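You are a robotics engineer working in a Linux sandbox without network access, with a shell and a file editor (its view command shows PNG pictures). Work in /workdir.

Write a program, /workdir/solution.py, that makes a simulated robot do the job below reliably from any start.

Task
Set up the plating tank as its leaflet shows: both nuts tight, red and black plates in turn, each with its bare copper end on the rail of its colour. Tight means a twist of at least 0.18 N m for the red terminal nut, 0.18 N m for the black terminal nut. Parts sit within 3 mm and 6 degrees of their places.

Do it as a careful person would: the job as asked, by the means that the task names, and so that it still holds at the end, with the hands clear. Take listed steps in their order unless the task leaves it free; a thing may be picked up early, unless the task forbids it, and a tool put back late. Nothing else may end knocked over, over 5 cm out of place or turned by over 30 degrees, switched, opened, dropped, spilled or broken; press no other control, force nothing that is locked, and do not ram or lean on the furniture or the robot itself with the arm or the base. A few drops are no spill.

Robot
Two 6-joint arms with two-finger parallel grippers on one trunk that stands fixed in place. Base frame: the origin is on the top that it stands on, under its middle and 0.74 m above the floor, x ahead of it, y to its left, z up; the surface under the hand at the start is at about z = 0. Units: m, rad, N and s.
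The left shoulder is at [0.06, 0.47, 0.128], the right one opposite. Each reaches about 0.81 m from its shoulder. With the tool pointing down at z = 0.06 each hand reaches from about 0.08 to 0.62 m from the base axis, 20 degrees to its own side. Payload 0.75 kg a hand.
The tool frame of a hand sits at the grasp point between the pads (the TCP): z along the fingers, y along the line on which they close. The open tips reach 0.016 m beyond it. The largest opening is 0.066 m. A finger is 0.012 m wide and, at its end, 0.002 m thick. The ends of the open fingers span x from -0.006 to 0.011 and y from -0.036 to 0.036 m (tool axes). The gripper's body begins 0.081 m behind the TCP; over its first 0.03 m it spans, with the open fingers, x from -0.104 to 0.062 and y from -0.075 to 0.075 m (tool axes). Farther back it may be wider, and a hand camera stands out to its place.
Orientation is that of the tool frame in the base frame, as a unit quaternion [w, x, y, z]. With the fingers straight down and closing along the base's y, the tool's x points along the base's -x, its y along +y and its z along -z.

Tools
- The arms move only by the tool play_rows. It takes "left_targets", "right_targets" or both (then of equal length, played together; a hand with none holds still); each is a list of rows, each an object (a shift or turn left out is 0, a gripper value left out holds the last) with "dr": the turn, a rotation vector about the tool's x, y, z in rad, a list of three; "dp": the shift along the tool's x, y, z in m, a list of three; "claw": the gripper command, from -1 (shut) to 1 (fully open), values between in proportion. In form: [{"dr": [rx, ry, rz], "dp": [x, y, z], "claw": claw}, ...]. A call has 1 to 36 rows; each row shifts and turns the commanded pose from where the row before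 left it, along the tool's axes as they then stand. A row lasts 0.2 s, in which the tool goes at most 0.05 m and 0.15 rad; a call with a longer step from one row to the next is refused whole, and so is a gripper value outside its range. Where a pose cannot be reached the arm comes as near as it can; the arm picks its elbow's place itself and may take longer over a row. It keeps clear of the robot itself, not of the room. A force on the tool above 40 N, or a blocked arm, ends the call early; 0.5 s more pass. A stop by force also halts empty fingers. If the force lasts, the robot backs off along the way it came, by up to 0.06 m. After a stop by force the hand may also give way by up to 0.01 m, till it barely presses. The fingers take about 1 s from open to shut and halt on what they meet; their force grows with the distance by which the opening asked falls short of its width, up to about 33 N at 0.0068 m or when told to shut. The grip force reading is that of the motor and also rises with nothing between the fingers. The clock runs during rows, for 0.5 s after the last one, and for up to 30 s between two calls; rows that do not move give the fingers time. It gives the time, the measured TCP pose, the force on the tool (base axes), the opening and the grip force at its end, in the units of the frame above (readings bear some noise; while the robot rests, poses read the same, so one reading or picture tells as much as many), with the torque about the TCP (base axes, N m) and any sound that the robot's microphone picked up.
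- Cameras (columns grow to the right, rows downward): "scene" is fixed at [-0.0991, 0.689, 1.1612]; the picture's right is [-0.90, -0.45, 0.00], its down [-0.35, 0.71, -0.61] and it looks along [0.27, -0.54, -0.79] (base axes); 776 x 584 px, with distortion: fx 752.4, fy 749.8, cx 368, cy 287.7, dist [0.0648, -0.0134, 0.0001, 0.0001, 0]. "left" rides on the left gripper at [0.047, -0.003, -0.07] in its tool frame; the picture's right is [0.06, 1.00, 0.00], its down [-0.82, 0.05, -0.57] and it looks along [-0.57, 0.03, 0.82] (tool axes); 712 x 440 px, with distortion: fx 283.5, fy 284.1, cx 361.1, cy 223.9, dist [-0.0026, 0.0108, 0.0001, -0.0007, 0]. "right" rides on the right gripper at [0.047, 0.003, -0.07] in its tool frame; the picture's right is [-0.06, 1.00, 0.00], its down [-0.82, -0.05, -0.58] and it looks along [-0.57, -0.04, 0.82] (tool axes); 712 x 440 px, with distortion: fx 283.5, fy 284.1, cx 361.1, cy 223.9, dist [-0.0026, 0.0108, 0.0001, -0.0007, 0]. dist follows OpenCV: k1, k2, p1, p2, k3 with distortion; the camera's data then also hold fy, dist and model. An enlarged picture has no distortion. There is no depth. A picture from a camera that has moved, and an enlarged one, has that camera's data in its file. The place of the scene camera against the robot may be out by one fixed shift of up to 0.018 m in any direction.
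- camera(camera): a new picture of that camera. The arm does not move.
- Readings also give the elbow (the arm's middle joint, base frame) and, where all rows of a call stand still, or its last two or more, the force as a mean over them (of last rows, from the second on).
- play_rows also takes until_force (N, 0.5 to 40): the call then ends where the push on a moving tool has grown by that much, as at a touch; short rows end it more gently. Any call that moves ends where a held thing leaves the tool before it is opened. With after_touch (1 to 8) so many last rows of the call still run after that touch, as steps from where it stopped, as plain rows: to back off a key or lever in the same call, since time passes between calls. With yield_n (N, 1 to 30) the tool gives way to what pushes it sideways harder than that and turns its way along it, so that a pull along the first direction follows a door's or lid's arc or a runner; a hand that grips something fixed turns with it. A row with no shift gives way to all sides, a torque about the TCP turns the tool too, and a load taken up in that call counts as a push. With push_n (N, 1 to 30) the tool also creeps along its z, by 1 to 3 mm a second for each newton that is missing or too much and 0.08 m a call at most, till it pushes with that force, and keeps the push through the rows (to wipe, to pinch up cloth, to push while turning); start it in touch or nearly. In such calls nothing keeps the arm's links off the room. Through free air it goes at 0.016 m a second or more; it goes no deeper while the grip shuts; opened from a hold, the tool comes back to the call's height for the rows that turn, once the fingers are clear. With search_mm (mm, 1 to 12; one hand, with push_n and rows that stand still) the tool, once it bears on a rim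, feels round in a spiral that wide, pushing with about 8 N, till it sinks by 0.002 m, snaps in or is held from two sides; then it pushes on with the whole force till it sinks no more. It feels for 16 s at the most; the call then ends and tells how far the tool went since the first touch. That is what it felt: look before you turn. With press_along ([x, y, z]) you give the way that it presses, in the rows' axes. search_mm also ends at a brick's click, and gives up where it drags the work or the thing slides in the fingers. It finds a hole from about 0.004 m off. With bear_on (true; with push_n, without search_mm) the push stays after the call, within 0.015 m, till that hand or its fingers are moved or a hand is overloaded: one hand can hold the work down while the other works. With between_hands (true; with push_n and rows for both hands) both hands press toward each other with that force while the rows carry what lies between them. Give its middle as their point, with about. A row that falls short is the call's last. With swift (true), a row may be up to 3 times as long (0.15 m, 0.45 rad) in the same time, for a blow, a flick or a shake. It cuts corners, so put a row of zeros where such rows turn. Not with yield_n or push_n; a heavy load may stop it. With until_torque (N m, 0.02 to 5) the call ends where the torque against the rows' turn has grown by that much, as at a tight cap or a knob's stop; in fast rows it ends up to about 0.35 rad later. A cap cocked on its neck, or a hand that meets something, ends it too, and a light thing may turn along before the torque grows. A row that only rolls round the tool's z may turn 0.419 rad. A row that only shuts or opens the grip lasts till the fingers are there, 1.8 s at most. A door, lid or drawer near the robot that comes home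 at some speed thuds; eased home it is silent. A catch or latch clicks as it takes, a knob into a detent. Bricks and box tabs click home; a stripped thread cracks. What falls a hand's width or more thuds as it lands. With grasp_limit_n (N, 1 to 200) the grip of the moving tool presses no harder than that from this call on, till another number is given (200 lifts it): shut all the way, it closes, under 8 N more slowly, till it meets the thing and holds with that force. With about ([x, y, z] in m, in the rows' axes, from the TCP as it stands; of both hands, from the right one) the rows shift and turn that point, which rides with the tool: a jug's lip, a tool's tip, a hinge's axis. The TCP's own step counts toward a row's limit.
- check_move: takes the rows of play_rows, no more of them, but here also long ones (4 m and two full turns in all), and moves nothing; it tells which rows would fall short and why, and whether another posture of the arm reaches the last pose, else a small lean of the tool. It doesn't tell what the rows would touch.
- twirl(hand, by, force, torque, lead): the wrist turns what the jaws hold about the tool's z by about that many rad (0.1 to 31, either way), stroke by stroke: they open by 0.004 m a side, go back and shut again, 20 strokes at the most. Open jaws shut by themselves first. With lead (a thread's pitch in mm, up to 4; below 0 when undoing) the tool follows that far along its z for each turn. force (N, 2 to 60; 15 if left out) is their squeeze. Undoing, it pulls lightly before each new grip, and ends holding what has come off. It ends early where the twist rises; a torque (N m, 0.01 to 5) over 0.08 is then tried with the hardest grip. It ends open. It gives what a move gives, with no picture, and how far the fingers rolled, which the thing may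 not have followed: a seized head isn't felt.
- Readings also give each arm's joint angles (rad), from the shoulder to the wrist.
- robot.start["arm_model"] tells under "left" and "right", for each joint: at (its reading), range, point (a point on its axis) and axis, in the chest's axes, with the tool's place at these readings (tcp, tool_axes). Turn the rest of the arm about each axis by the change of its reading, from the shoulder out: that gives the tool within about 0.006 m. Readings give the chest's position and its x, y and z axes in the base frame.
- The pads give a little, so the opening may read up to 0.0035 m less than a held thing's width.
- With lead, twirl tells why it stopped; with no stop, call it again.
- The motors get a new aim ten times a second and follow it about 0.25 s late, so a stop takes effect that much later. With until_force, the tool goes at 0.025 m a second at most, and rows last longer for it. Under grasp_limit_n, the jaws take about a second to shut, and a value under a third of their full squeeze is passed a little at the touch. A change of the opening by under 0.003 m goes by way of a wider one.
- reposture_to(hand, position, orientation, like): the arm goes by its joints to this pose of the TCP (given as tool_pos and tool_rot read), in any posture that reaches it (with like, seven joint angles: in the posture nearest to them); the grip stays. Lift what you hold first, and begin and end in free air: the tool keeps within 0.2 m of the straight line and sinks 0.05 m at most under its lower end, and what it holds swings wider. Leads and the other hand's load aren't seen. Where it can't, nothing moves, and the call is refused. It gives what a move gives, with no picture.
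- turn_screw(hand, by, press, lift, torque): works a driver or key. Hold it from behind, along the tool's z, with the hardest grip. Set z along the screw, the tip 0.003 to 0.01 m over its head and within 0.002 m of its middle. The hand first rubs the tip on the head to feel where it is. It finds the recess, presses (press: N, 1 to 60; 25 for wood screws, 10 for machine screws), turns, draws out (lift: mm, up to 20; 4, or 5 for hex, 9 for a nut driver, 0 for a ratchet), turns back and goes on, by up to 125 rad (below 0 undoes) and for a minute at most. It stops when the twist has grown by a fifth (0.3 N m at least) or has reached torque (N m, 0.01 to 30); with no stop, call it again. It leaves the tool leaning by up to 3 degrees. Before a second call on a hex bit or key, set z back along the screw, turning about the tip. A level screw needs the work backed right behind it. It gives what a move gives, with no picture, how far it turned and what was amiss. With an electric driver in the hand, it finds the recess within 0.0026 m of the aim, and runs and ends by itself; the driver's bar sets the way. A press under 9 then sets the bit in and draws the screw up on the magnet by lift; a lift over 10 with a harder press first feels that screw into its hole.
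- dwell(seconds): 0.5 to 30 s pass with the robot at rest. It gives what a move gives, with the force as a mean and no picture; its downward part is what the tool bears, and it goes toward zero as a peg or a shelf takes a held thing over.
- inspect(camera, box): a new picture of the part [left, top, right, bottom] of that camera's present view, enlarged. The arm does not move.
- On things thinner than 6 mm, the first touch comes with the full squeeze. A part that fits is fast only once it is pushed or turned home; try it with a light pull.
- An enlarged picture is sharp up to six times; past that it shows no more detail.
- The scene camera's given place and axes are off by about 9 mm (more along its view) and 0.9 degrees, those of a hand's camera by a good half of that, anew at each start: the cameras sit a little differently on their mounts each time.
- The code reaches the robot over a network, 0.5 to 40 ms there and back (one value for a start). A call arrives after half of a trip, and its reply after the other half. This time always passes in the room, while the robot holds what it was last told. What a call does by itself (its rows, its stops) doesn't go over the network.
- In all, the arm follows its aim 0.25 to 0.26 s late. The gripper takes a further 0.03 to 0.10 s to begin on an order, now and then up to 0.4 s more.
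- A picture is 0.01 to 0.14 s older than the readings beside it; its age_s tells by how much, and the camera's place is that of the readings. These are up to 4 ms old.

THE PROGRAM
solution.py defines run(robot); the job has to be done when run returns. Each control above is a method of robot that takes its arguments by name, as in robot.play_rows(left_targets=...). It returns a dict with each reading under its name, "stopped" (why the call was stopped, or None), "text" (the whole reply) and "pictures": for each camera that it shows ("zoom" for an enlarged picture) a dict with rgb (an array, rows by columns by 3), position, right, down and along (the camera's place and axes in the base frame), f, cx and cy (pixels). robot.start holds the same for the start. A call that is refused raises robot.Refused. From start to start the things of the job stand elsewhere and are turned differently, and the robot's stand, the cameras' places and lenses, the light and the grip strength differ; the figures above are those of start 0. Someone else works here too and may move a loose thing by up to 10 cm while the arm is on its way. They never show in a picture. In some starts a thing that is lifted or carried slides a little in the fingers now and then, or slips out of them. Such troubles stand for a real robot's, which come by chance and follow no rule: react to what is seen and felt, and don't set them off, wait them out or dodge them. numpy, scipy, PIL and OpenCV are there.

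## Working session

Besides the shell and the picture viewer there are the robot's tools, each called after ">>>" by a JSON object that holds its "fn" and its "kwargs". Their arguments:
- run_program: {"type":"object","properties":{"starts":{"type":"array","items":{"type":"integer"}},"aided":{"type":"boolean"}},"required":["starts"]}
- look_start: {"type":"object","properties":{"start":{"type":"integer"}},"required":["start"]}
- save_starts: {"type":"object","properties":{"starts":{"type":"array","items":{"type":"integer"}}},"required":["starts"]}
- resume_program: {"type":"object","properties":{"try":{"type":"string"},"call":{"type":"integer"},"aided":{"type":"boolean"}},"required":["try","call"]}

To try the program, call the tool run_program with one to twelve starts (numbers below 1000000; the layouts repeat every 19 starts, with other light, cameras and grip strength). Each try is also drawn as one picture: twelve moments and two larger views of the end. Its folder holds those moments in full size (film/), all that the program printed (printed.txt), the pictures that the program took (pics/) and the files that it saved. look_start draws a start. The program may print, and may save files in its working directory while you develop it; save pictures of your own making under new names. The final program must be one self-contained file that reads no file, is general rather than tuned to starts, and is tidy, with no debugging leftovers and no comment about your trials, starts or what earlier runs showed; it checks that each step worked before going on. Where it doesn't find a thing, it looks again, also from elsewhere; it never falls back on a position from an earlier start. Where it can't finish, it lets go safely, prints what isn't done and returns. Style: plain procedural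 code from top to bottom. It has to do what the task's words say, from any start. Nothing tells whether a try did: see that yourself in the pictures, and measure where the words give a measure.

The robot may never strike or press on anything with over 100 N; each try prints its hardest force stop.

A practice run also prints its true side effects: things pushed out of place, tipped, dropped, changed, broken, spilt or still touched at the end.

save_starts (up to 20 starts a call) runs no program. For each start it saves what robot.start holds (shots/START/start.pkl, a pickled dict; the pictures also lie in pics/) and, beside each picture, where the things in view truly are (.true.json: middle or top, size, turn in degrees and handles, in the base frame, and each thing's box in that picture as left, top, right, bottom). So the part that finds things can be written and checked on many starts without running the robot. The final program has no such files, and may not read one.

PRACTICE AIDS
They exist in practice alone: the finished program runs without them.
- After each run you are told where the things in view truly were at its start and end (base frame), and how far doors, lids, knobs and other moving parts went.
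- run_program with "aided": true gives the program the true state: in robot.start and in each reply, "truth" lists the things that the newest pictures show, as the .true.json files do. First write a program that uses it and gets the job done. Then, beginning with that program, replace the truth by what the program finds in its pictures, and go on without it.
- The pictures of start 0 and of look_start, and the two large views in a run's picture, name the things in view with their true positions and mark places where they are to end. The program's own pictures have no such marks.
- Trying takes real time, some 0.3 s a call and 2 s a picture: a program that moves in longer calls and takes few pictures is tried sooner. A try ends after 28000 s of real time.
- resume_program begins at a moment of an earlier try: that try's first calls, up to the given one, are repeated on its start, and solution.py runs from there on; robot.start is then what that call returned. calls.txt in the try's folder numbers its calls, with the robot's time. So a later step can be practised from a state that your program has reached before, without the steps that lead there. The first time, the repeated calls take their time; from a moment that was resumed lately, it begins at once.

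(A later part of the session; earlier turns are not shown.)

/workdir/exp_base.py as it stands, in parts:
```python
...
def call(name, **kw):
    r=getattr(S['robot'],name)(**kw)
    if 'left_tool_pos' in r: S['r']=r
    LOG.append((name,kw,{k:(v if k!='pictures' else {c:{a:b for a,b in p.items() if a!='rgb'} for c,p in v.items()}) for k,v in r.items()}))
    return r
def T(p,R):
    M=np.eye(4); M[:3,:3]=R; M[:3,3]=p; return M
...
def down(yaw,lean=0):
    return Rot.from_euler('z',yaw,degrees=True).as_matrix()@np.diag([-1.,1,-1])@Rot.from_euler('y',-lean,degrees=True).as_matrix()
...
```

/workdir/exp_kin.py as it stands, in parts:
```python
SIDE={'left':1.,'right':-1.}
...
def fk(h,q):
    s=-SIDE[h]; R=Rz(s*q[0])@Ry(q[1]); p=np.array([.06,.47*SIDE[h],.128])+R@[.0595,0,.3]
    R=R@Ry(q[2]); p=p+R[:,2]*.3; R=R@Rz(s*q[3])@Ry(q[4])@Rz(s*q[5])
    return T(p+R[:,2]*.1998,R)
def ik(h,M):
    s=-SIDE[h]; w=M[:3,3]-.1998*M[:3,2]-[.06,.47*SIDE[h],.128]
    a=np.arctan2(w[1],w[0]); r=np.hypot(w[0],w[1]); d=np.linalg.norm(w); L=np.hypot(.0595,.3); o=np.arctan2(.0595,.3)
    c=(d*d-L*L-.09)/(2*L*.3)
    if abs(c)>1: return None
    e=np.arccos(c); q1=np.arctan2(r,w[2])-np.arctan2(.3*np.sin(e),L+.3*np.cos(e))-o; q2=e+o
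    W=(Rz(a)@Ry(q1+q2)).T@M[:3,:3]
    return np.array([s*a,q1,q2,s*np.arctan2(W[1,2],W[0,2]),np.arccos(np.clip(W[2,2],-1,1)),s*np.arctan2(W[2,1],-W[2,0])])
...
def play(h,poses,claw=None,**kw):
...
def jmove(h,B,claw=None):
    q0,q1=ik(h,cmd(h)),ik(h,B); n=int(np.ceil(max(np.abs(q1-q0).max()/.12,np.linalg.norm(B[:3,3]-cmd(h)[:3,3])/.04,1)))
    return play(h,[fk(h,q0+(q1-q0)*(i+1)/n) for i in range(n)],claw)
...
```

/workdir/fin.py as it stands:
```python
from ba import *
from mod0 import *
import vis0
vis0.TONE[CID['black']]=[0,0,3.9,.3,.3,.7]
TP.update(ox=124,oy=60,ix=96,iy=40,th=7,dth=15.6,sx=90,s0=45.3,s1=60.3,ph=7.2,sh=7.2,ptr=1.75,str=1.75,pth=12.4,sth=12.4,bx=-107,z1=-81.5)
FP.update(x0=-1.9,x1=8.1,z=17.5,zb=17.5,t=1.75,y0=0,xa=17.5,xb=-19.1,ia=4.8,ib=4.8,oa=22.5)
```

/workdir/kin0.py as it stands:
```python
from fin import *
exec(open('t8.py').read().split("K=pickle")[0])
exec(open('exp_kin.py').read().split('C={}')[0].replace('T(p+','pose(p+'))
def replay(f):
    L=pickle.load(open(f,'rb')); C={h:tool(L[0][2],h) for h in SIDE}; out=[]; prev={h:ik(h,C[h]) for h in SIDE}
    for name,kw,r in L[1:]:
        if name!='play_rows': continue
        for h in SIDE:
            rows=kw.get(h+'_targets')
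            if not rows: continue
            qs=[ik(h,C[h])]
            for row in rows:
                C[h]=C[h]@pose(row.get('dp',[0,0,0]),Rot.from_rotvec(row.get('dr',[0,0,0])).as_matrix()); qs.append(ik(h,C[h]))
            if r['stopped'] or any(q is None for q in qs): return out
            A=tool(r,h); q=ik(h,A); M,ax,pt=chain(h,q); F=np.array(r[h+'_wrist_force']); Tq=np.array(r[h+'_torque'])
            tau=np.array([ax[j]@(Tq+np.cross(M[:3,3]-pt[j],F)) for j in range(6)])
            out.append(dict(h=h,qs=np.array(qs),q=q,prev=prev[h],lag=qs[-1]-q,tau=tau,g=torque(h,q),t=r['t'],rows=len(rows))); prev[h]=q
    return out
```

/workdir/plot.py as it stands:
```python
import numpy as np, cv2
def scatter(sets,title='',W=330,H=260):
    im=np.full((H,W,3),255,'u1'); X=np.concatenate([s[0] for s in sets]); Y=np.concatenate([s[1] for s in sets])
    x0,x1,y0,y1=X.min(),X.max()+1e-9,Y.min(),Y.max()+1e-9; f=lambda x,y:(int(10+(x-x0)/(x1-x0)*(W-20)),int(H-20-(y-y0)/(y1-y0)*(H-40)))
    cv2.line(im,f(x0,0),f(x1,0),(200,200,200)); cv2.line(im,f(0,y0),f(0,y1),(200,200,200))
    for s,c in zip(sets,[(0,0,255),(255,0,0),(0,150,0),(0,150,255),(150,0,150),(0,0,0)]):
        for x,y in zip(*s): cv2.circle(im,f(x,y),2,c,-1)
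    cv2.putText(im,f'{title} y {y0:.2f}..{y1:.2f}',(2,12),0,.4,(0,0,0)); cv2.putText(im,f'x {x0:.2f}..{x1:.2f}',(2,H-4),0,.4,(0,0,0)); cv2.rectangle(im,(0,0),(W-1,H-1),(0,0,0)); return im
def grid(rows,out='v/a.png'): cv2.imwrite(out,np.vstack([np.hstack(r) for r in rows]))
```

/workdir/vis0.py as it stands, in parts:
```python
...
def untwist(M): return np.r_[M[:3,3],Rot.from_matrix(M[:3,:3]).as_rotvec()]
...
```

View /workdir/v/a.png

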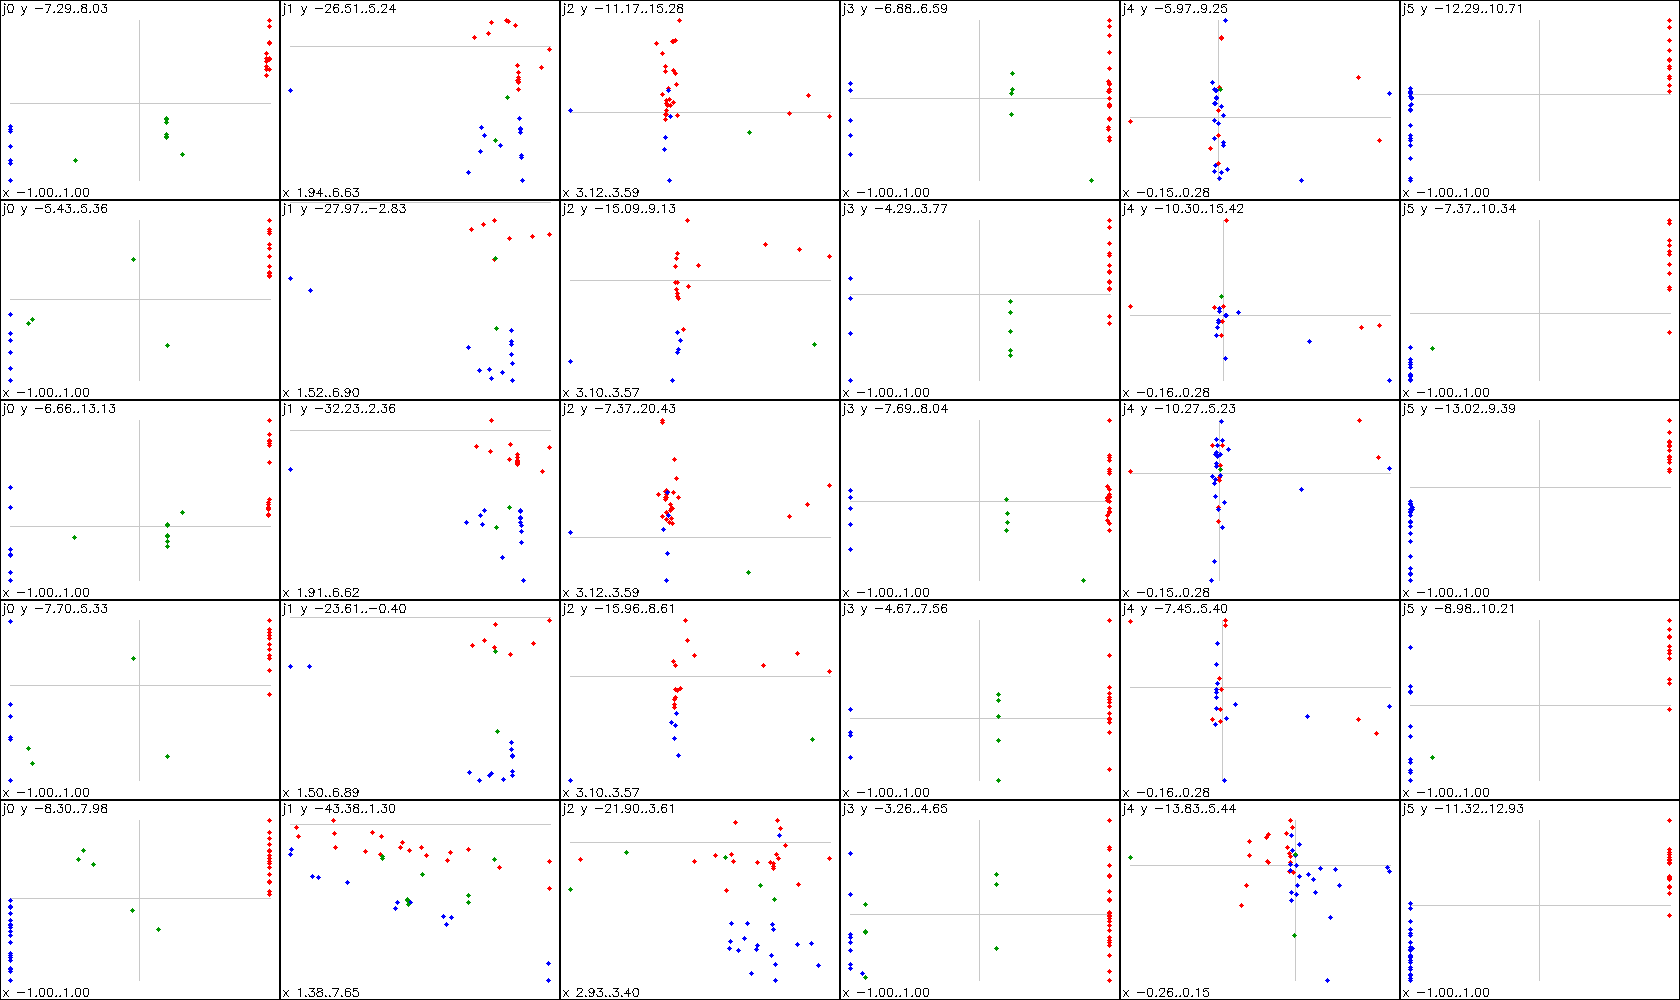

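```bash
cd /workdir; cat > e5.py <<'E'
def main(robot):
    rows=[]
    for h,B in (('left',T([.25,.2,.2],down(0))),('left',T([.38,.08,.2],down(0,10))),('right',T([.3,-.25,.2],down(0)))):
        jmove(h,B); q=ik(h,B); play(h,[B]*3)
        per=np.array([24,28,32,20,22,26])
        for i in range(64):
            tri=abs(((i/per+.75)%1)*4-2)-1
            play(h,[fk(h,q+tri*.028)])
        for i in range(4): call('dwell',seconds=1)
        for d in (.05,-.05,.01,-.01):
            play(h,[fk(h,q+d)]*2); 
            for i in range(4): play(h,[fk(h,q+d)])
        jmove(h,T([.25,.35*SIDE[h],.25],down(0)))
E
cat exp_base.py exp_kin.py e5.py > solution.py
```

```text
(no output)
```

>>> {"fn": "run_program", "kwargs": {"starts": [11,5]}}

```text
start 11: the program ran to its end; ended at 221 s after 273 calls; force stops 0; side effects: none; picture: runs/009_start11/film.png
truly, at the start (base frame, m): plating tank middle [0.244, 0.0, 0.054], turned -82.0 degrees; air sparger middle [0.265, 0.27, 0.069], turned -1.0 degrees; red bus rail middle [0.317, 0.484, 0.011], turned 81.0 degrees; black bus rail middle [0.431, 0.335, 0.017], turned 0.0 degrees; anode plate middle [0.272, -0.184, 0.062], turned -100.0 degrees; cathode plate middle [0.25, -0.31, 0.062], turned -100.0 degrees; anode plate middle [0.267, -0.216, 0.062], turned -100.0 degrees; cathode plate middle [0.245, -0.342, 0.062], turned -100.0 degrees; anode plate middle [0.261, -0.247, 0.062], turned -100.0 degrees; cathode plate middle [0.239, -0.373, 0.062], turned -100.0 degrees; anode plate middle [0.256, -0.279, 0.062], turned -100.0 degrees; immersion heater middle [0.339, 0.196, 0.053], turned -91.0 degrees; stem thermometer middle [0.285, 0.197, 0.053], turned -91.0 degrees; reference probe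 middle [0.235, 0.198, 0.053], turned -91.0 degrees; red terminal nut middle [0.462, 0.283, 0.013], turned 89.0 degrees; black terminal nut middle [0.391, -0.141, 0.009], turned -124.0 degrees
truly, at the end (base frame, m): plating tank middle [0.244, 0.0, 0.054], turned -82.0 degrees; air sparger middle [0.265, 0.27, 0.069], turned -1.0 degrees; red bus rail middle [0.317, 0.484, 0.011], turned 81.0 degrees; black bus rail middle [0.431, 0.335, 0.017], turned 0.0 degrees; anode plate middle [0.272, -0.184, 0.062], turned -100.0 degrees; cathode plate middle [0.25, -0.31, 0.062], turned -100.0 degrees; anode plate middle [0.267, -0.216, 0.062], turned -100.0 degrees; cathode plate middle [0.245, -0.342, 0.062], turned -100.0 degrees; anode plate middle [0.261, -0.247, 0.062], turned -100.0 degrees; cathode plate middle [0.239, -0.373, 0.062], turned -100.0 degrees; anode plate middle [0.256, -0.279, 0.062], turned -100.0 degrees; immersion heater middle [0.339, 0.196, 0.053], turned -91.0 degrees; stem thermometer middle [0.285, 0.197, 0.053], turned -91.0 degrees; reference probe middle [0.235, 0.198, 0.053], turned -91.0 degrees; red terminal nut middle [0.462, 0.283, 0.013], turned 89.0 degrees; black terminal nut middle [0.391, -0.141, 0.009], turned -124.0 degrees

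start 5: the program ran to its end; ended at 219 s after 273 calls; force stops 0; side effects: none; picture: runs/009_start5/film.png
truly, at the start (base frame, m): plating tank middle [0.19, 0.135, 0.054], turned 168.0 degrees; air sparger middle [0.315, 0.421, 0.069], turned 6.0 degrees; red bus rail middle [0.274, 0.581, 0.012], turned -142.0 degrees; black bus rail middle [0.343, 0.494, 0.023], turned 6.0 degrees; anode plate middle [0.337, -0.017, 0.062], turned -101.0 degrees; cathode plate middle [0.311, -0.142, 0.062], turned -101.0 degrees; anode plate middle [0.33, -0.048, 0.062], turned -101.0 degrees; cathode plate middle [0.305, -0.174, 0.062], turned -101.0 degrees; anode plate middle [0.324, -0.08, 0.062], turned -101.0 degrees; cathode plate middle [0.299, -0.205, 0.062], turned -101.0 degrees; anode plate middle [0.318, -0.111, 0.062], turned -101.0 degrees; immersion heater middle [0.398, 0.357, 0.053], turned -84.0 degrees; stem thermometer middle [0.343, 0.351, 0.053], turned -84.0 degrees; reference probe middle [0.293, 0.346, 0.053], turned -84.0 degrees; red terminal nut middle [0.407, 0.104, 0.009], turned 164.0 degrees; black terminal nut middle [0.409, 0.192, 0.009], turned 142.0 degrees
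truly, at the end (base frame, m): plating tank middle [0.19, 0.135, 0.054], turned 168.0 degrees; air sparger middle [0.315, 0.421, 0.069], turned 6.0 degrees; red bus rail middle [0.274, 0.581, 0.012], turned -142.0 degrees; black bus rail middle [0.343, 0.494, 0.023], turned 6.0 degrees; anode plate middle [0.337, -0.017, 0.062], turned -101.0 degrees; cathode plate middle [0.311, -0.142, 0.062], turned -101.0 degrees; anode plate middle [0.33, -0.048, 0.062], turned -101.0 degrees; cathode plate middle [0.305, -0.174, 0.062], turned -101.0 degrees; anode plate middle [0.324, -0.08, 0.062], turned -101.0 degrees; cathode plate middle [0.299, -0.205, 0.062], turned -101.0 degrees; anode plate middle [0.318, -0.111, 0.062], turned -101.0 degrees; immersion heater middle [0.398, 0.357, 0.053], turned -84.0 degrees; stem thermometer middle [0.343, 0.351, 0.053], turned -84.0 degrees; reference probe middle [0.293, 0.346, 0.053], turned -84.0 degrees; red terminal nut middle [0.407, 0.104, 0.009], turned 164.0 degrees; black terminal nut middle [0.409, 0.192, 0.009], turned 142.0 degrees
```

```bash
cd /workdir; export OMP_NUM_THREADS=1 OPENBLAS_NUM_THREADS=1
cat > t9.py <<'E'
from kin0 import *
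from plot import *
rows=[]
O=replay('runs/009_start11/log.pkl')
idx=[i for i,x in enumerate(O) if x['rows']==3 and abs(x['qs'][-1]-x['qs'][0]).max()<1e-6]
for i0 in idx:
    o=O[i0:i0+65]; c=np.array([x['qs'][-1] for x in o]); lag=np.array([x['lag'] for x in o]); tau=np.array([x['tau'] for x in o]); up=np.gradient(c,axis=0)>0
    rows.append([scatter([((c-c[0])[m,j]*1000,lag[m,j]*1000) for m in (up[:,j],~up[:,j])],f'j{j}',280,180) for j in range(6)])
    rows.append([scatter([(lag[m,j]*1000,tau[m,j]) for m in (up[:,j],~up[:,j])],f'tau{j}',280,150) for j in range(6)])
    for x in O[i0+64:i0+85]: print((x['lag']*1000).round(1),x['tau'].round(2))
    print(o[0]['g'])
grid(rows)
E
python t9.py | head -44; python - <<'E'
import pickle
L=pickle.load(open('/workdir/runs/009_start11/log.pkl','rb'))
print(L[20][2]['text']); print({k:v for k,v in L[20][2].items() if k!='text'}); print(L[0][2]['pictures']['left'])
E
```

```text
[-8.5 13.1 -1.4  1.5  8.9 -5.9] [ 0.32 -0.99 -1.18  0.19 -0.32  0.08]
[ 5.4 11.5 -0.1 -0.7  9.2  4. ] [-0.43 -0.73 -0.86 -0.37 -0.19 -0.1 ]
[ 4.6 10.8  0.2  0.2  7.9  3.2] [ 0.09 -0.77 -1.04 -0.04 -0.32 -0.12]
[ 4.4 10.9 -0.2  0.2  8.2  2.9] [-0.03 -0.55 -0.81 -0.16 -0.3  -0.14]
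[ 4.3 11.3 -1.   0.2  8.6  2.9] [-0.13 -0.82 -0.79 -0.2  -0.09 -0.09]
[ 4.1 11.4 -1.5  0.2  9.   2.6] [-0.32 -0.98 -0.83 -0.29 -0.01 -0.1 ]
[ -4.    4.2 -22.7  -5.5   4.2  -4.2] [0.34 1.62 1.26 0.32 0.05 0.13]
[ -4.7   4.8 -22.9  -3.8   4.9  -5.1] [0.68 1.21 1.08 0.5  0.15 0.09]
[ -4.7   4.4 -21.7  -3.8   4.2  -5. ] [ 0.61  1.36  0.92  0.42 -0.05  0.12]
[ -3.6   5.2 -22.7  -5.2   6.   -3.9] [ 0.19  1.52  1.07  0.18 -0.03  0.07]
[ -3.4   5.  -21.8  -5.2   5.3  -3.6] [0.5  1.65 1.23 0.39 0.02 0.11]
[ 2.9 17.9 -3.8  0.7  4.7 -0.1] [-0.03 -1.02 -1.14 -0.17 -0.19 -0.13]
[ 2.7 18.1 -4.3  0.7  5.  -0.3] [-0.28 -1.09 -1.07 -0.3  -0.13 -0.11]
[ 2.6 18.5 -5.1  0.7  5.4 -0.4] [-0.36 -0.9  -0.98 -0.37 -0.16 -0.12]
[ 2.6 18.4 -5.7  0.7  6.1 -0.4] [-0.46 -0.59 -0.69 -0.4  -0.13 -0.11]
[ 1.7 17.5 -5.1  1.8  4.7 -1.5] [-0.08 -0.66 -0.78 -0.21 -0.17 -0.14]
[ -7.4  -0.9 -12.8  -3.1  -1.7 -10.2] [-0.03  1.53  1.01  0.14 -0.11  0.1 ]
[ -7.4  -1.2 -11.7  -3.1  -2.5 -10.1] [0.24 1.42 1.25 0.32 0.09 0.13]
[ -8.1  -0.7 -12.   -1.5  -1.6 -11. ] [0.2  1.58 1.42 0.24 0.11 0.1 ]
[ -7.3   0.  -12.1  -2.6  -0.5 -10.1] [0.25 1.03 0.79 0.27 0.   0.08]
[ -6.9   0.2 -11.6  -2.7  -1.2  -9.7] [0.   1.26 1.12 0.14 0.08 0.11]
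[ 0.      3.9213  3.2836 -0.0003 -0.0018  0.    ]
[-4.2  5.3  2.6 -2.8 -3.2 -2. ] [0.05 0.2  2.07 0.08 1.79 0.04]
[ 2.4  6.4 18.3 -2.9 -8.6 10. ] [ 0.37 -1.52 -0.95  0.01 -0.06 -0.12]
[ 2.1  5.3 17.4 -1.8 -8.3  7.6] [-0.15 -1.22 -0.41 -0.18  0.24 -0.1 ]
[ 1.9  5.5 16.7 -1.8 -7.9  7.4] [-0.54 -1.29 -0.63 -0.36  0.05 -0.11]
[  2.1   3.1  19.9  -2.4 -11.5   7.8] [-0.55 -0.84 -0.03 -0.34  0.36 -0.13]
[  2.1   3.7  18.6  -2.4 -10.7   7.7] [-0.24 -0.97 -0.24 -0.2   0.26 -0.14]
[  2.1 -11.1 -13.8 -10.   -2.3   1.8] [0.39 2.45 1.4  0.39 0.09 0.13]
[  2.3 -11.6 -12.  -10.1  -3.5   2.2] [0.16 2.19 1.31 0.32 0.14 0.12]
[  1.5 -10.5 -13.8  -8.4  -1.3   3.3] [0.21 1.88 1.   0.32 0.01 0.1 ]
[  2.2  -9.5 -14.8  -9.9   0.3   3.8] [ 0.63  1.93  0.87  0.46 -0.13  0.11]
[  2.4 -10.  -13.   -9.9  -0.9   4.2] [ 0.2   1.16 -0.54  0.14 -1.04  0.13]
[  1.5  18.6 -10.2  -3.1   8.3   6.5] [-0.12 -1.8  -1.39 -0.25 -0.29 -0.13]
[ 0.9 17.5 -9.1 -1.9  6.6  6. ] [-0.02 -1.69 -1.13 -0.21 -0.14 -0.14]
[ 0.9 17.5 -9.5 -1.9  7.   6. ] [-0.38 -1.27 -0.81 -0.31 -0.04 -0.1 ]
[  0.8  18.2 -11.2  -1.9   8.    5.8] [-0.14 -1.63 -1.22 -0.26 -0.24 -0.1 ]
[  0.8  18.9 -13.   -1.8   9.1   5.6] [-0.02 -1.06 -0.7  -0.11 -0.06 -0.1 ]
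[ -3.3  -6.4   3.   -7.8 -13.4  -1.8] [-0.49  1.45  2.75  0.13  1.85  0.15]
[ -2.7  -5.5   1.9  -9.2 -11.4   0.6] [0.42 1.41 2.61 0.38 1.73 0.11]
[ -2.6  -5.8   3.2  -9.2 -12.2   0.8] [-0.19  1.82  2.78  0.19  1.62  0.1 ]
[ -3.1  -5.1   2.   -7.5 -10.7   0.3] [0.43 1.45 2.41 0.41 1.51 0.1 ]
[ -2.9  -5.4   2.9  -7.5 -11.2   0.5] [0.17 1.48 2.33 0.32 1.41 0.12]
[0.     6.7181 3.3663 0.0881 0.0672 0.    ]
t: 16.5
left_tool_pos: [0.259, 0.2024, 0.2007]
left_tool_rot: [0.013, -0.002, 1.0, -0.006]
left_wrist_force: [0.4, -1.8, -4.7]
left_torque: [-0.02, -0.07, 0.07]
left_gripper_width: 0.0662
left_finger_force: 0.1
left_joint angles: [0.941, -0.098, 0.0, 1.775, -0.014, 1.44, 0.946]
left_elbow: [0.0781, 0.4473, 0.4315]
right_tool_pos: [0.2954, -0.1942, 0.2685]
right_tool_rot: [-0.005, -0.002, 1.0, -0.008]
right_wrist_force: [0.0, 0.4, -0.7]
right_torque: [0.0, -0.01, -0.03]
right_gripper_width: 0.0662
right_finger_force: 0.1
right_joint angles: [0.866, 0.033, 0.0, 1.396, -0.002, 1.731, 0.86]
right_elbow: [0.1057, -0.417, 0.427]
left joints allow a turn about the tool's z of: [3.84, -2.094]
chest position: [0.0, -0.0, 0.1279]
chest axes: [[1.0, 0.0, 0.0], [0.0, 1.0, 0.0], [0.0, 0.0, 1.0]]
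{'stopped': None, 't': 16.5, 'left_tool_pos': [0.259, 0.2024, 0.2007], 'left_tool_rot': [0.013, -0.002, 1.0, -0.006], 'left_wrist_force': [0.4, -1.8, -4.7], 'left_torque': [-0.02, -0.07, 0.07], 'left_gripper_width': 0.0662, 'left_finger_force': 0.1, 'left_joint angles': [0.941, -0.098, 0.0, 1.775, -0.014, 1.44, 0.946], 'left_elbow': [0.0781, 0.4473, 0.4315], 'right_tool_pos': [0.2954, -0.1942, 0.2685], 'right_tool_rot': [-0.005, -0.002, 1.0, -0.008], 'right_wrist_force': [0.0, 0.4, -0.7], 'right_torque': [0.0, -0.01, -0.03], 'right_gripper_width': 0.0662, 'right_finger_force': 0.1, 'right_joint angles': [0.866, 0.033, 0.0, 1.396, -0.002, 1.731, 0.86], 'right_elbow': [0.1057, -0.417, 0.427], "left joints allow a turn about the tool's z of": [3.84, -2.094], 'chest position': [0.0, -0.0, 0.1279], 'chest axes': [[1.0, 0.0, 0.0], [0.0, 1.0, 0.0], [0.0, 0.0, 1.0]], 'pictures': {}}
{'position': array([0.2318, 0.0726, 0.3464]), 'right': array([-0.0555,  0.9983,  0.0204]), 'down': array([0.8238, 0.0342, 0.5658]), 'along': array([ 0.5642,  0.0482, -0.8242]), 'f': 283.5, 'cx': 361.1, 'cy': 223.9, 'fy': 284.1, 'dist': array([-0.0026,  0.0108,  0.0001, -0.0007,  0.    ]), 'model': 'radial', 'age_s': 0.109}
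```

View /workdir/v/a.png

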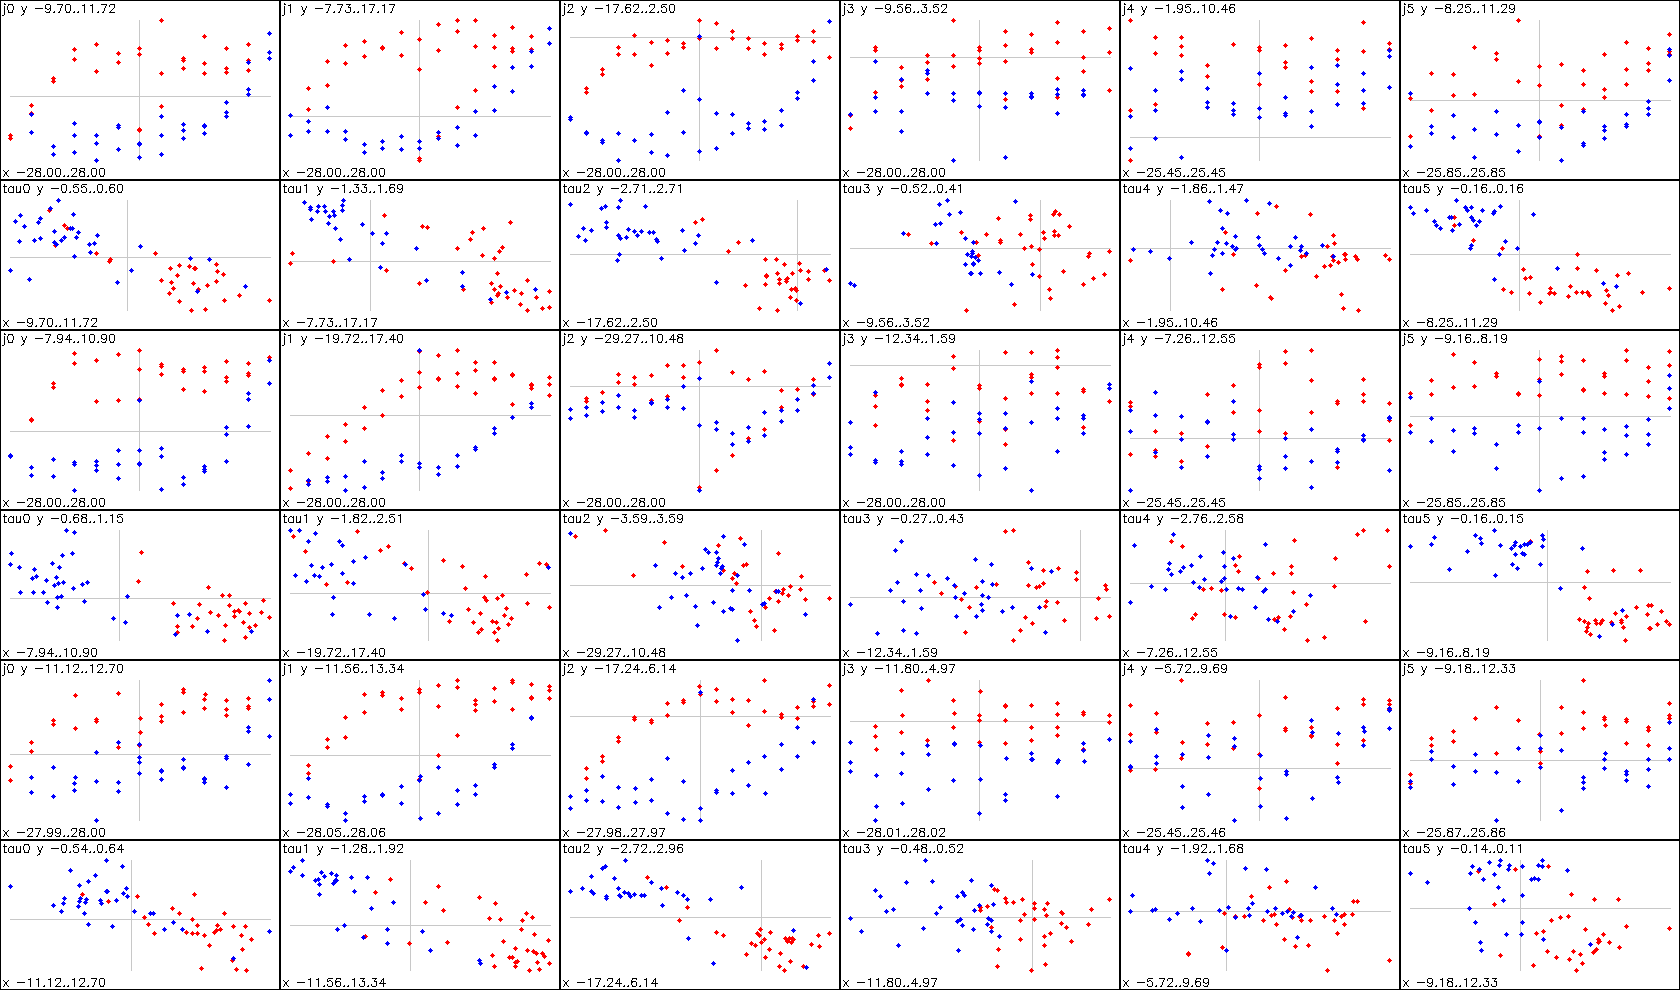

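```bash
cd /workdir; export OMP_NUM_THREADS=1 OPENBLAS_NUM_THREADS=1
sed -i "s/A=tool(r,h); q=ik(h,A); M,ax,pt/A=tool(r,h); qi=ik(h,A); q=np.delete(r[h+'_joint angles'],2); M,ax,pt/; s/out.append(dict(h=h,/out.append(dict(h=h,qi=qi,A=A,/" kin0.py
cat >> t9.py <<'E'
E=np.array([untwist(inv(x['A'])@fk(x['h'],x['q'])) for x in O]); print('fk-read',E.mean(0)*1000,E.std(0)*1000)
E
python t9.py | sed -n '1,21p;$p'
```

```text
[-7.4 11.7  0.7 -0.2  7.4 -2.8] [ 0.32 -0.99 -1.18  0.19 -0.31  0.08]
[ 3.6 10.7  0.2 -1.   8.7  3.6] [-0.43 -0.73 -0.85 -0.37 -0.19 -0.1 ]
[ 3.6 10.7  0.2 -1.   8.7  3.6] [ 0.09 -0.77 -1.04 -0.04 -0.32 -0.12]
[ 3.6 10.7  0.2 -1.   8.7  3.6] [-0.03 -0.56 -0.81 -0.16 -0.3  -0.14]
[ 3.6  9.7  0.2 -1.   8.7  3.6] [-0.13 -0.82 -0.78 -0.2  -0.09 -0.09]
[ 3.6  9.7  0.2 -1.   8.7  3.6] [-0.32 -0.98 -0.83 -0.29 -0.01 -0.1 ]
[ -5.4   5.7 -23.8  -5.    4.7  -5.4] [0.34 1.62 1.26 0.32 0.05 0.13]
[ -5.4   5.7 -23.8  -5.    4.7  -5.4] [0.68 1.21 1.08 0.5  0.15 0.09]
[ -5.4   5.7 -21.8  -5.    4.7  -5.4] [ 0.61  1.36  0.92  0.42 -0.05  0.12]
[ -5.4   5.7 -21.8  -5.    4.7  -5.4] [ 0.19  1.52  1.07  0.18 -0.03  0.07]
[ -3.4   5.7 -21.8  -5.    4.7  -5.4] [0.5  1.65 1.23 0.39 0.02 0.11]
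[ 4.6 17.7 -3.8  0.   4.7  2.6] [-0.03 -1.02 -1.14 -0.17 -0.19 -0.13]
[ 2.6 17.7 -4.8  0.   4.7  2.6] [-0.28 -1.09 -1.06 -0.3  -0.13 -0.11]
[ 2.6 17.7 -4.8  0.   4.7  2.6] [-0.36 -0.9  -0.98 -0.37 -0.16 -0.12]
[ 2.6 17.7 -4.8  0.   4.7  2.6] [-0.46 -0.59 -0.69 -0.4  -0.13 -0.11]
[ 2.6 17.7 -4.8  0.   4.7  2.6] [-0.08 -0.66 -0.78 -0.21 -0.17 -0.14]
[ -7.4  -0.3 -12.8  -5.   -1.3  -8.4] [-0.03  1.53  1.01  0.14 -0.11  0.1 ]
[ -7.4  -0.3 -12.8  -3.   -1.3  -8.4] [0.24 1.42 1.25 0.32 0.09 0.13]
[ -7.4  -0.3 -12.8  -3.   -1.3  -8.4] [0.2  1.58 1.42 0.24 0.11 0.1 ]
[ -7.4  -0.3 -12.8  -3.   -1.3  -8.4] [ 0.25  1.03  0.79  0.27 -0.    0.08]
[ -7.4  -0.3 -11.8  -3.   -1.3  -7.4] [0.   1.26 1.12 0.14 0.08 0.11]
fk-read [ 0.1316 -0.0089  0.1102  0.0737  0.7803  0.3568] [0.2348 0.2402 0.2965 1.0581 1.0898 1.3989]
```

View /workdir/v/a.png

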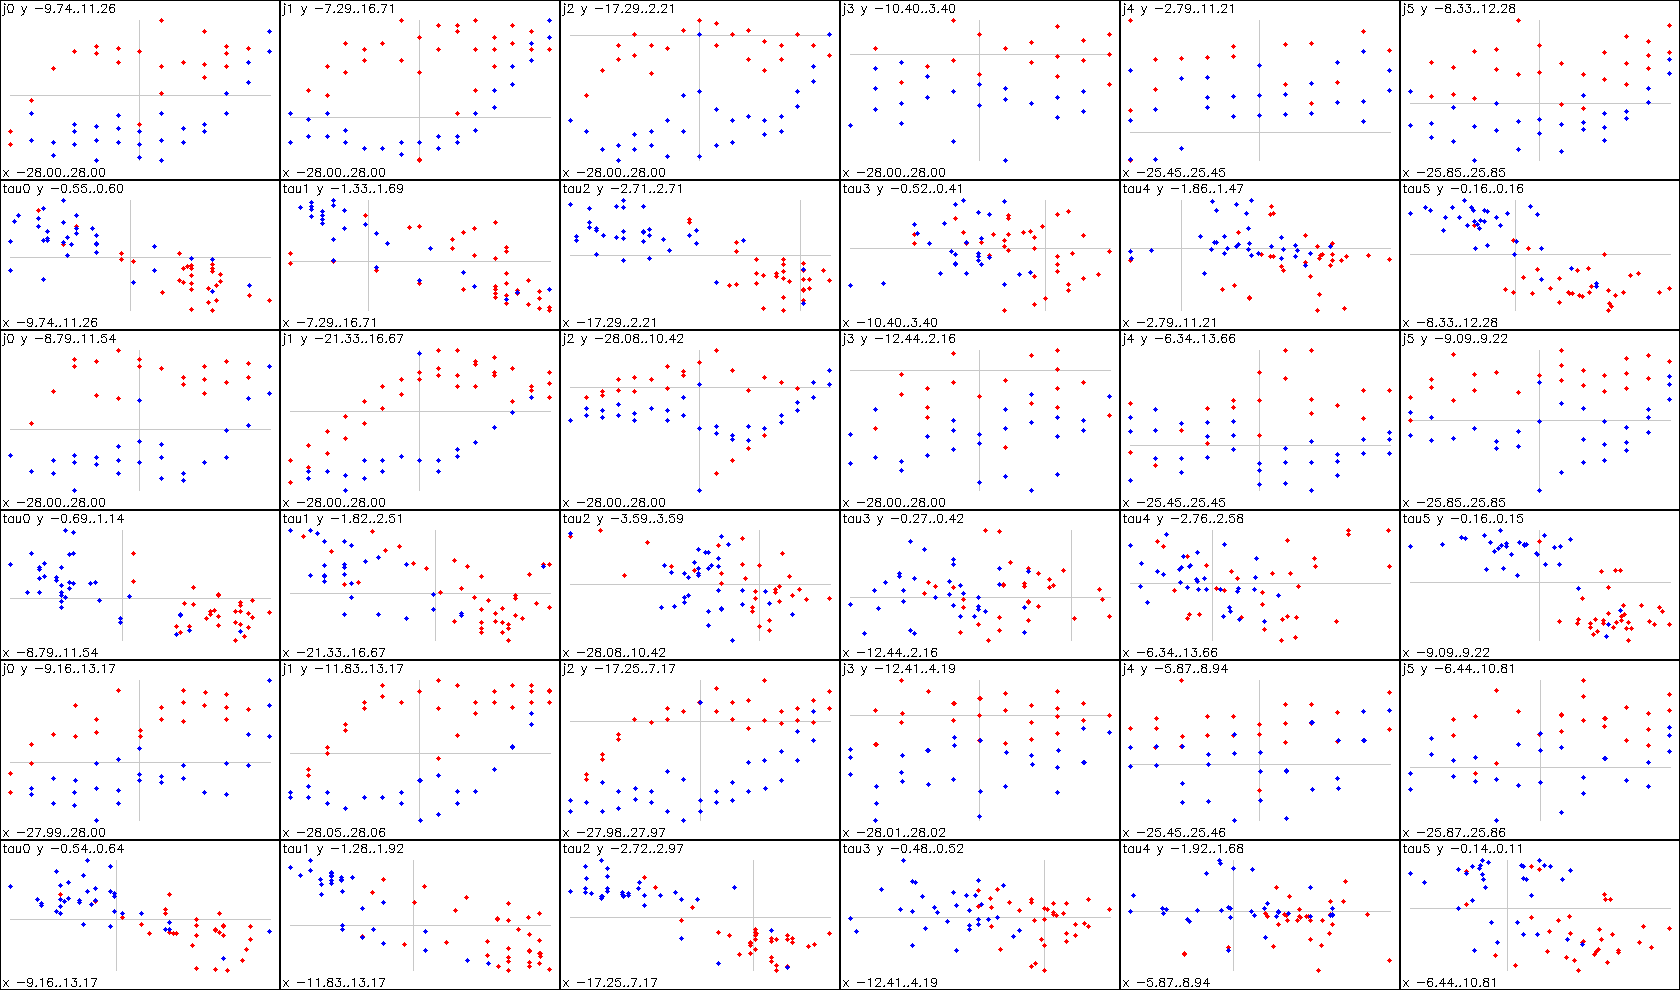

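```bash
cd /workdir; export OMP_NUM_THREADS=1 OPENBLAS_NUM_THREADS=1
cat > t10.py <<'E'
from kin0 import *
O=replay('runs/009_start11/log.pkl')
idx=[i for i,x in enumerate(O) if x['rows']==3 and abs(x['qs'][-1]-x['qs'][0]).max()<1e-6]
for i0 in idx[:2]:
    o=O[i0:i0+42]; c=np.array([x['qs'][-1] for x in o]); q=np.array([x['q'] for x in o]); print(c[0])
    for j in range(6): print('c',' '.join('%3d'%round(v) for v in (c[:,j]-c[0,j])*1000)); print('q',' '.join('%3d'%round(v) for v in (q[:,j]-c[0,j])*1000)); print('t',' '.join('%3d'%round(x['tau'][j]*-10) for x in o)); print()
E
python t10.py
```

```text
[ 0.9576 -0.0913  1.7702 -0.      1.4627  0.9576]
c   0   0   5   9  14  19  23  28  23  19  14   9   5   0  -5  -9 -14 -19 -23 -28 -23 -19 -14  -9  -5   0   5   9  14  19  23  28  23  19  14   9   5   0  -5  -9 -14 -19
q   4   4   4   4   9  11  16  18  18  18  18  14  11   9   0   0 -10 -10 -17 -23 -23 -23 -21 -16 -10  -7   0   4  11  14  18  21  21  21  19  14   7   7  -2  -5  -9 -12
t  -3  -3   0   3   1   3   4   3   0   3  -4  -2  -3  -4   0   1  -3  -4  -2  -1   0   0   1   3   6   6   1   1   4   3   2   0   1  -1  -6  -2  -1  -4  -3  -1  -2  -2

c   0   0   4   8  12  16  20  24  28  24  20  16  12   8   4   0  -4  -8 -12 -16 -20 -24 -28 -24 -20 -16 -12  -8  -4   0   4   8  12  16  20  24  28  24  20  16  12   8
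q   7   7   7   7   7   7   7  12  14  14  14  14  14  12   9   4   0  -3  -7 -12 -21 -21 -29 -29 -29 -29 -22 -21 -21 -14 -12  -8  -5   4   7   9  11  11  11  11  11  11
t   1  -2   0   2   6   8   6   8   8   7  -4  -5  -9 -14 -12 -14 -14 -15 -16 -10  -8 -17  -8 -10  -8  -4  -2   3  13   8  13   8  13   9   9  12   8  10   3   5   2   0

c   0   0   3   7  10  14  18  21  25  28  24  21  18  14  10   7   3   0  -4  -7 -10 -14 -18 -21 -24 -28 -24 -21 -18 -14 -10  -7  -3   0   4   7  10  14  18  21  24  28
q   0   0   5   7  10  15  21  21  26  28  29  29  29  26  22  19  14   8   5   5   3   2  -2  -5 -11 -16 -16 -16 -14 -14  -9  -5  -4  -2   2   7  14  19  19  21  26  31
t  24  22  27  17  17  13   2   4   8   7  -7  -6   2 -11 -10 -11  -8 -12 -10  -7   3 -13   0 -16 -23 -24 -18  -6  14   8  12  11  12  12   8  12   9  15   5  17  21  26

c   0   0   6  11  17  22  28  22  17  11   6   0  -6 -11 -17 -22 -28 -22 -17 -11  -6   0   6  11  17  22  28  22  17  11   6   0  -6 -11 -17 -22 -28 -22 -17 -11  -6   0
q   2   2   5  10  14  23  28  28  23  16  10   3  -2  -9 -10 -19 -21 -23 -14  -9  -5   2   5  10  19  23  26  26  21  16   9   5  -2  -7 -12 -17 -21 -23 -12  -9  -5  -2
t  -3  -3   1   3   2   2   4   2   0   0  -4  -3  -3  -4  -1  -1  -2  -3  -1  -1   0   0   1   3   5   5   3   1   2   1   1   0   0  -1  -4  -2  -1  -3  -3   0  -1  -1

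c   0   0   5  10  15  20  25  25  20  15  10   5   0  -5 -10 -15 -20 -25 -25 -20 -15 -10  -5   0   5  10  15  20  25  25  20  15  10   5   0  -5 -10 -15 -20 -25 -25 -20
q  -4  -4  -4   7   8  12  17  19  12  12   8   3  -7  -7 -13 -14 -18 -23 -23 -25 -21 -18 -14  -7   0   5  10  17  17  21  17   8   5   1  -4  -9 -16 -21 -23 -27 -28 -28
t  15  15  18  11   8   5  -1  -1  -1  -1  -2  -2   5   0   0   0   3   1   4   2   5   2   3  -4 -10 -13 -11  -5   2   1  -1   2  -1   2  -1   0   0   3   1   7  12  19

c   0   0   4   9  13  17  22  26  26  22  17  13   9   4   0  -4  -9 -13 -17 -22 -26 -26 -22 -17 -13  -9  -4   0   4   9  13  17  22  26  26  22  17  13   9   4   0  -4
q   4   4   4   4   9  11  16  18  19  19  19  16  12  11   2   2  -9 -10 -12 -19 -23 -23 -23 -19 -14 -14  -9  -5   4   9   9  14  14  14  21  21  18  18   7   7   2  -2
t  -1  -1   0   1   1   0   1   1   1   0  -1  -1  -1  -1  -1  -1   0  -1  -1  -1  -1  -1   0   1   1   0   1   1   1   1   1   1   0   1   0   0  -1  -1  -1   0  -1  -1

[ 0.9392  0.4507  1.0379 -0.1406  1.5495  0.9349]
c   0   0   5   9  14  19  23  28  23  19  14   9   5   0  -5  -9 -14 -19 -23 -28 -23 -19 -14  -9  -5   0   5   9  14  19  23  28  23  19  14   9   5   0  -5  -9 -14 -19
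q  -4  -4  -4   3   9   9  16  23  23  23  19  16   9   2   0  -4 -10 -14 -17 -24 -24 -24 -23 -14  -9  -9  -4   2   5  12  16  19  19  19  19  16   7   5   2  -5  -5 -12
t   6   5   4   3   5   5   4   5   0  -3   1  -1  -2   0   0  -3  -3 -11  -6  -8  -3   1   1   1   6   2   7  -1   1   2  -1   4   3   4  -2  -5  -3   1  -3  -7  -6  -5

c   0   0   4   8  12  16  20  24  28  24  20  16  12   8   4   0  -4  -8 -12 -16 -20 -24 -28 -24 -20 -16 -12  -8  -4   0   4   8  12  16  20  24  28  24  20  16  12   8
q -16 -16 -13  -9  -2   1   8  17  20  20  20  20  20  18  17  13   8   8   6   5  -4  -6 -15 -15 -15 -15 -15 -15 -13 -11  -6   1   5   6  17  17  17  20  20  20  20  20
t -11 -12 -12   5  -8   4   1  -7   3   9   0 -12 -14 -13 -11 -20 -19 -11  -7 -25  -5 -25  -4 -24 -18 -10 -13  11  11  12  11  14   6  15  11  15  14   8   6  10   8   2

c   0   0   4   7  10  14  18  21  25  28  24  21  18  14  10   7   4   0  -3  -7 -10 -14 -17 -21 -24 -28 -24 -21 -17 -14 -10  -7  -3   0   4   7  11  14  18  21  25  28
q  28  28  27  27  27  27  27  27  27  27  27  27  27  25  21  20  14  -1  -1  -1  -5  -7 -10 -13 -17 -19 -22 -20 -20 -17 -13 -13  -8  -7  -7   2  11  11  16  21  23  23
t -33 -32 -36  -6 -28 -12  -9 -26 -14   4   4 -17 -15   8   7  -8  -5   4  12 -12  16 -13  17 -21 -21 -11 -30  17   3  11   5   3  -5  10   9   7   5   1  23  27  30  19

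c   0   0   6  11  17  22  28  22  17  11   6   0  -6 -11 -17 -22 -28 -22 -17 -11  -6   0   6  11  17  22  28  22  17  11   6   0  -6 -11 -17 -22 -28 -22 -17 -11  -6   0
q   8   8  12  14  17  29  33  28  24  14  10   7   3  -4  -6 -13 -21 -18 -16  -6   3   3  10  10  15  28  31  28  22  17  12  12   0  -2  -7 -18 -18 -16 -14  -7  -7   3
t   0  -1   0   1   1   2   3   1  -1  -2  -1  -2  -3   0  -1  -4  -2  -4  -2  -4   0  -1   2   0   1   2   2   0   1   1   0   2   1   2   0  -2  -1   1   0  -1   0  -1

c   0   0   5  10  15  20  25  25  20  15  10   5   0  -5 -10 -15 -20 -25 -25 -20 -15 -10  -5   0   5  10  15  20  25  25  20  15  10   5   0  -5 -10 -15 -20 -25 -25 -20
q -10 -10  -8  -3  10  13  18  25  22  17  10  11   3  -6 -11 -18 -25 -20 -24 -17 -17 -10 -10  -1   6   6  20  17  24  24  22  20  13   8   6  -4 -13 -11 -22 -29 -29 -18
t -26 -23 -26  -8 -21 -12  -8 -19 -15  -2   3  -9  -6  14  12   3   6   9  15   3  17   2  18  -6  -9  -5 -20  10  -2   4  -1  -6  -8   0   2  -2  -3  -4  18  18  23  17

c   0   0   4   9  13  17  22  26  26  22  17  13   9   4   0  -4  -9 -13 -17 -22 -26 -26 -22 -17 -13  -9  -4   0   4   9  13  17  22  26  26  22  17  13   9   4   0  -4
q  -5  -5  -3   4   9   9  16  23  23  23  21  16   7   2   0  -3  -5 -12 -15 -22 -27 -29 -27 -20 -17 -15  -8  -5  -1   4   7  11  20  20  20  20  20  18  14  11   9  -1
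t   1   1   1   1   1   1   1   1   0   0  -1  -1  -1  -1  -1  -1   0  -1  -1  -1  -1   0   0   1   1   2   1   0   1   1   1   1   1   0   1  -1  -1  -1  -1  -1  -1  -1
```

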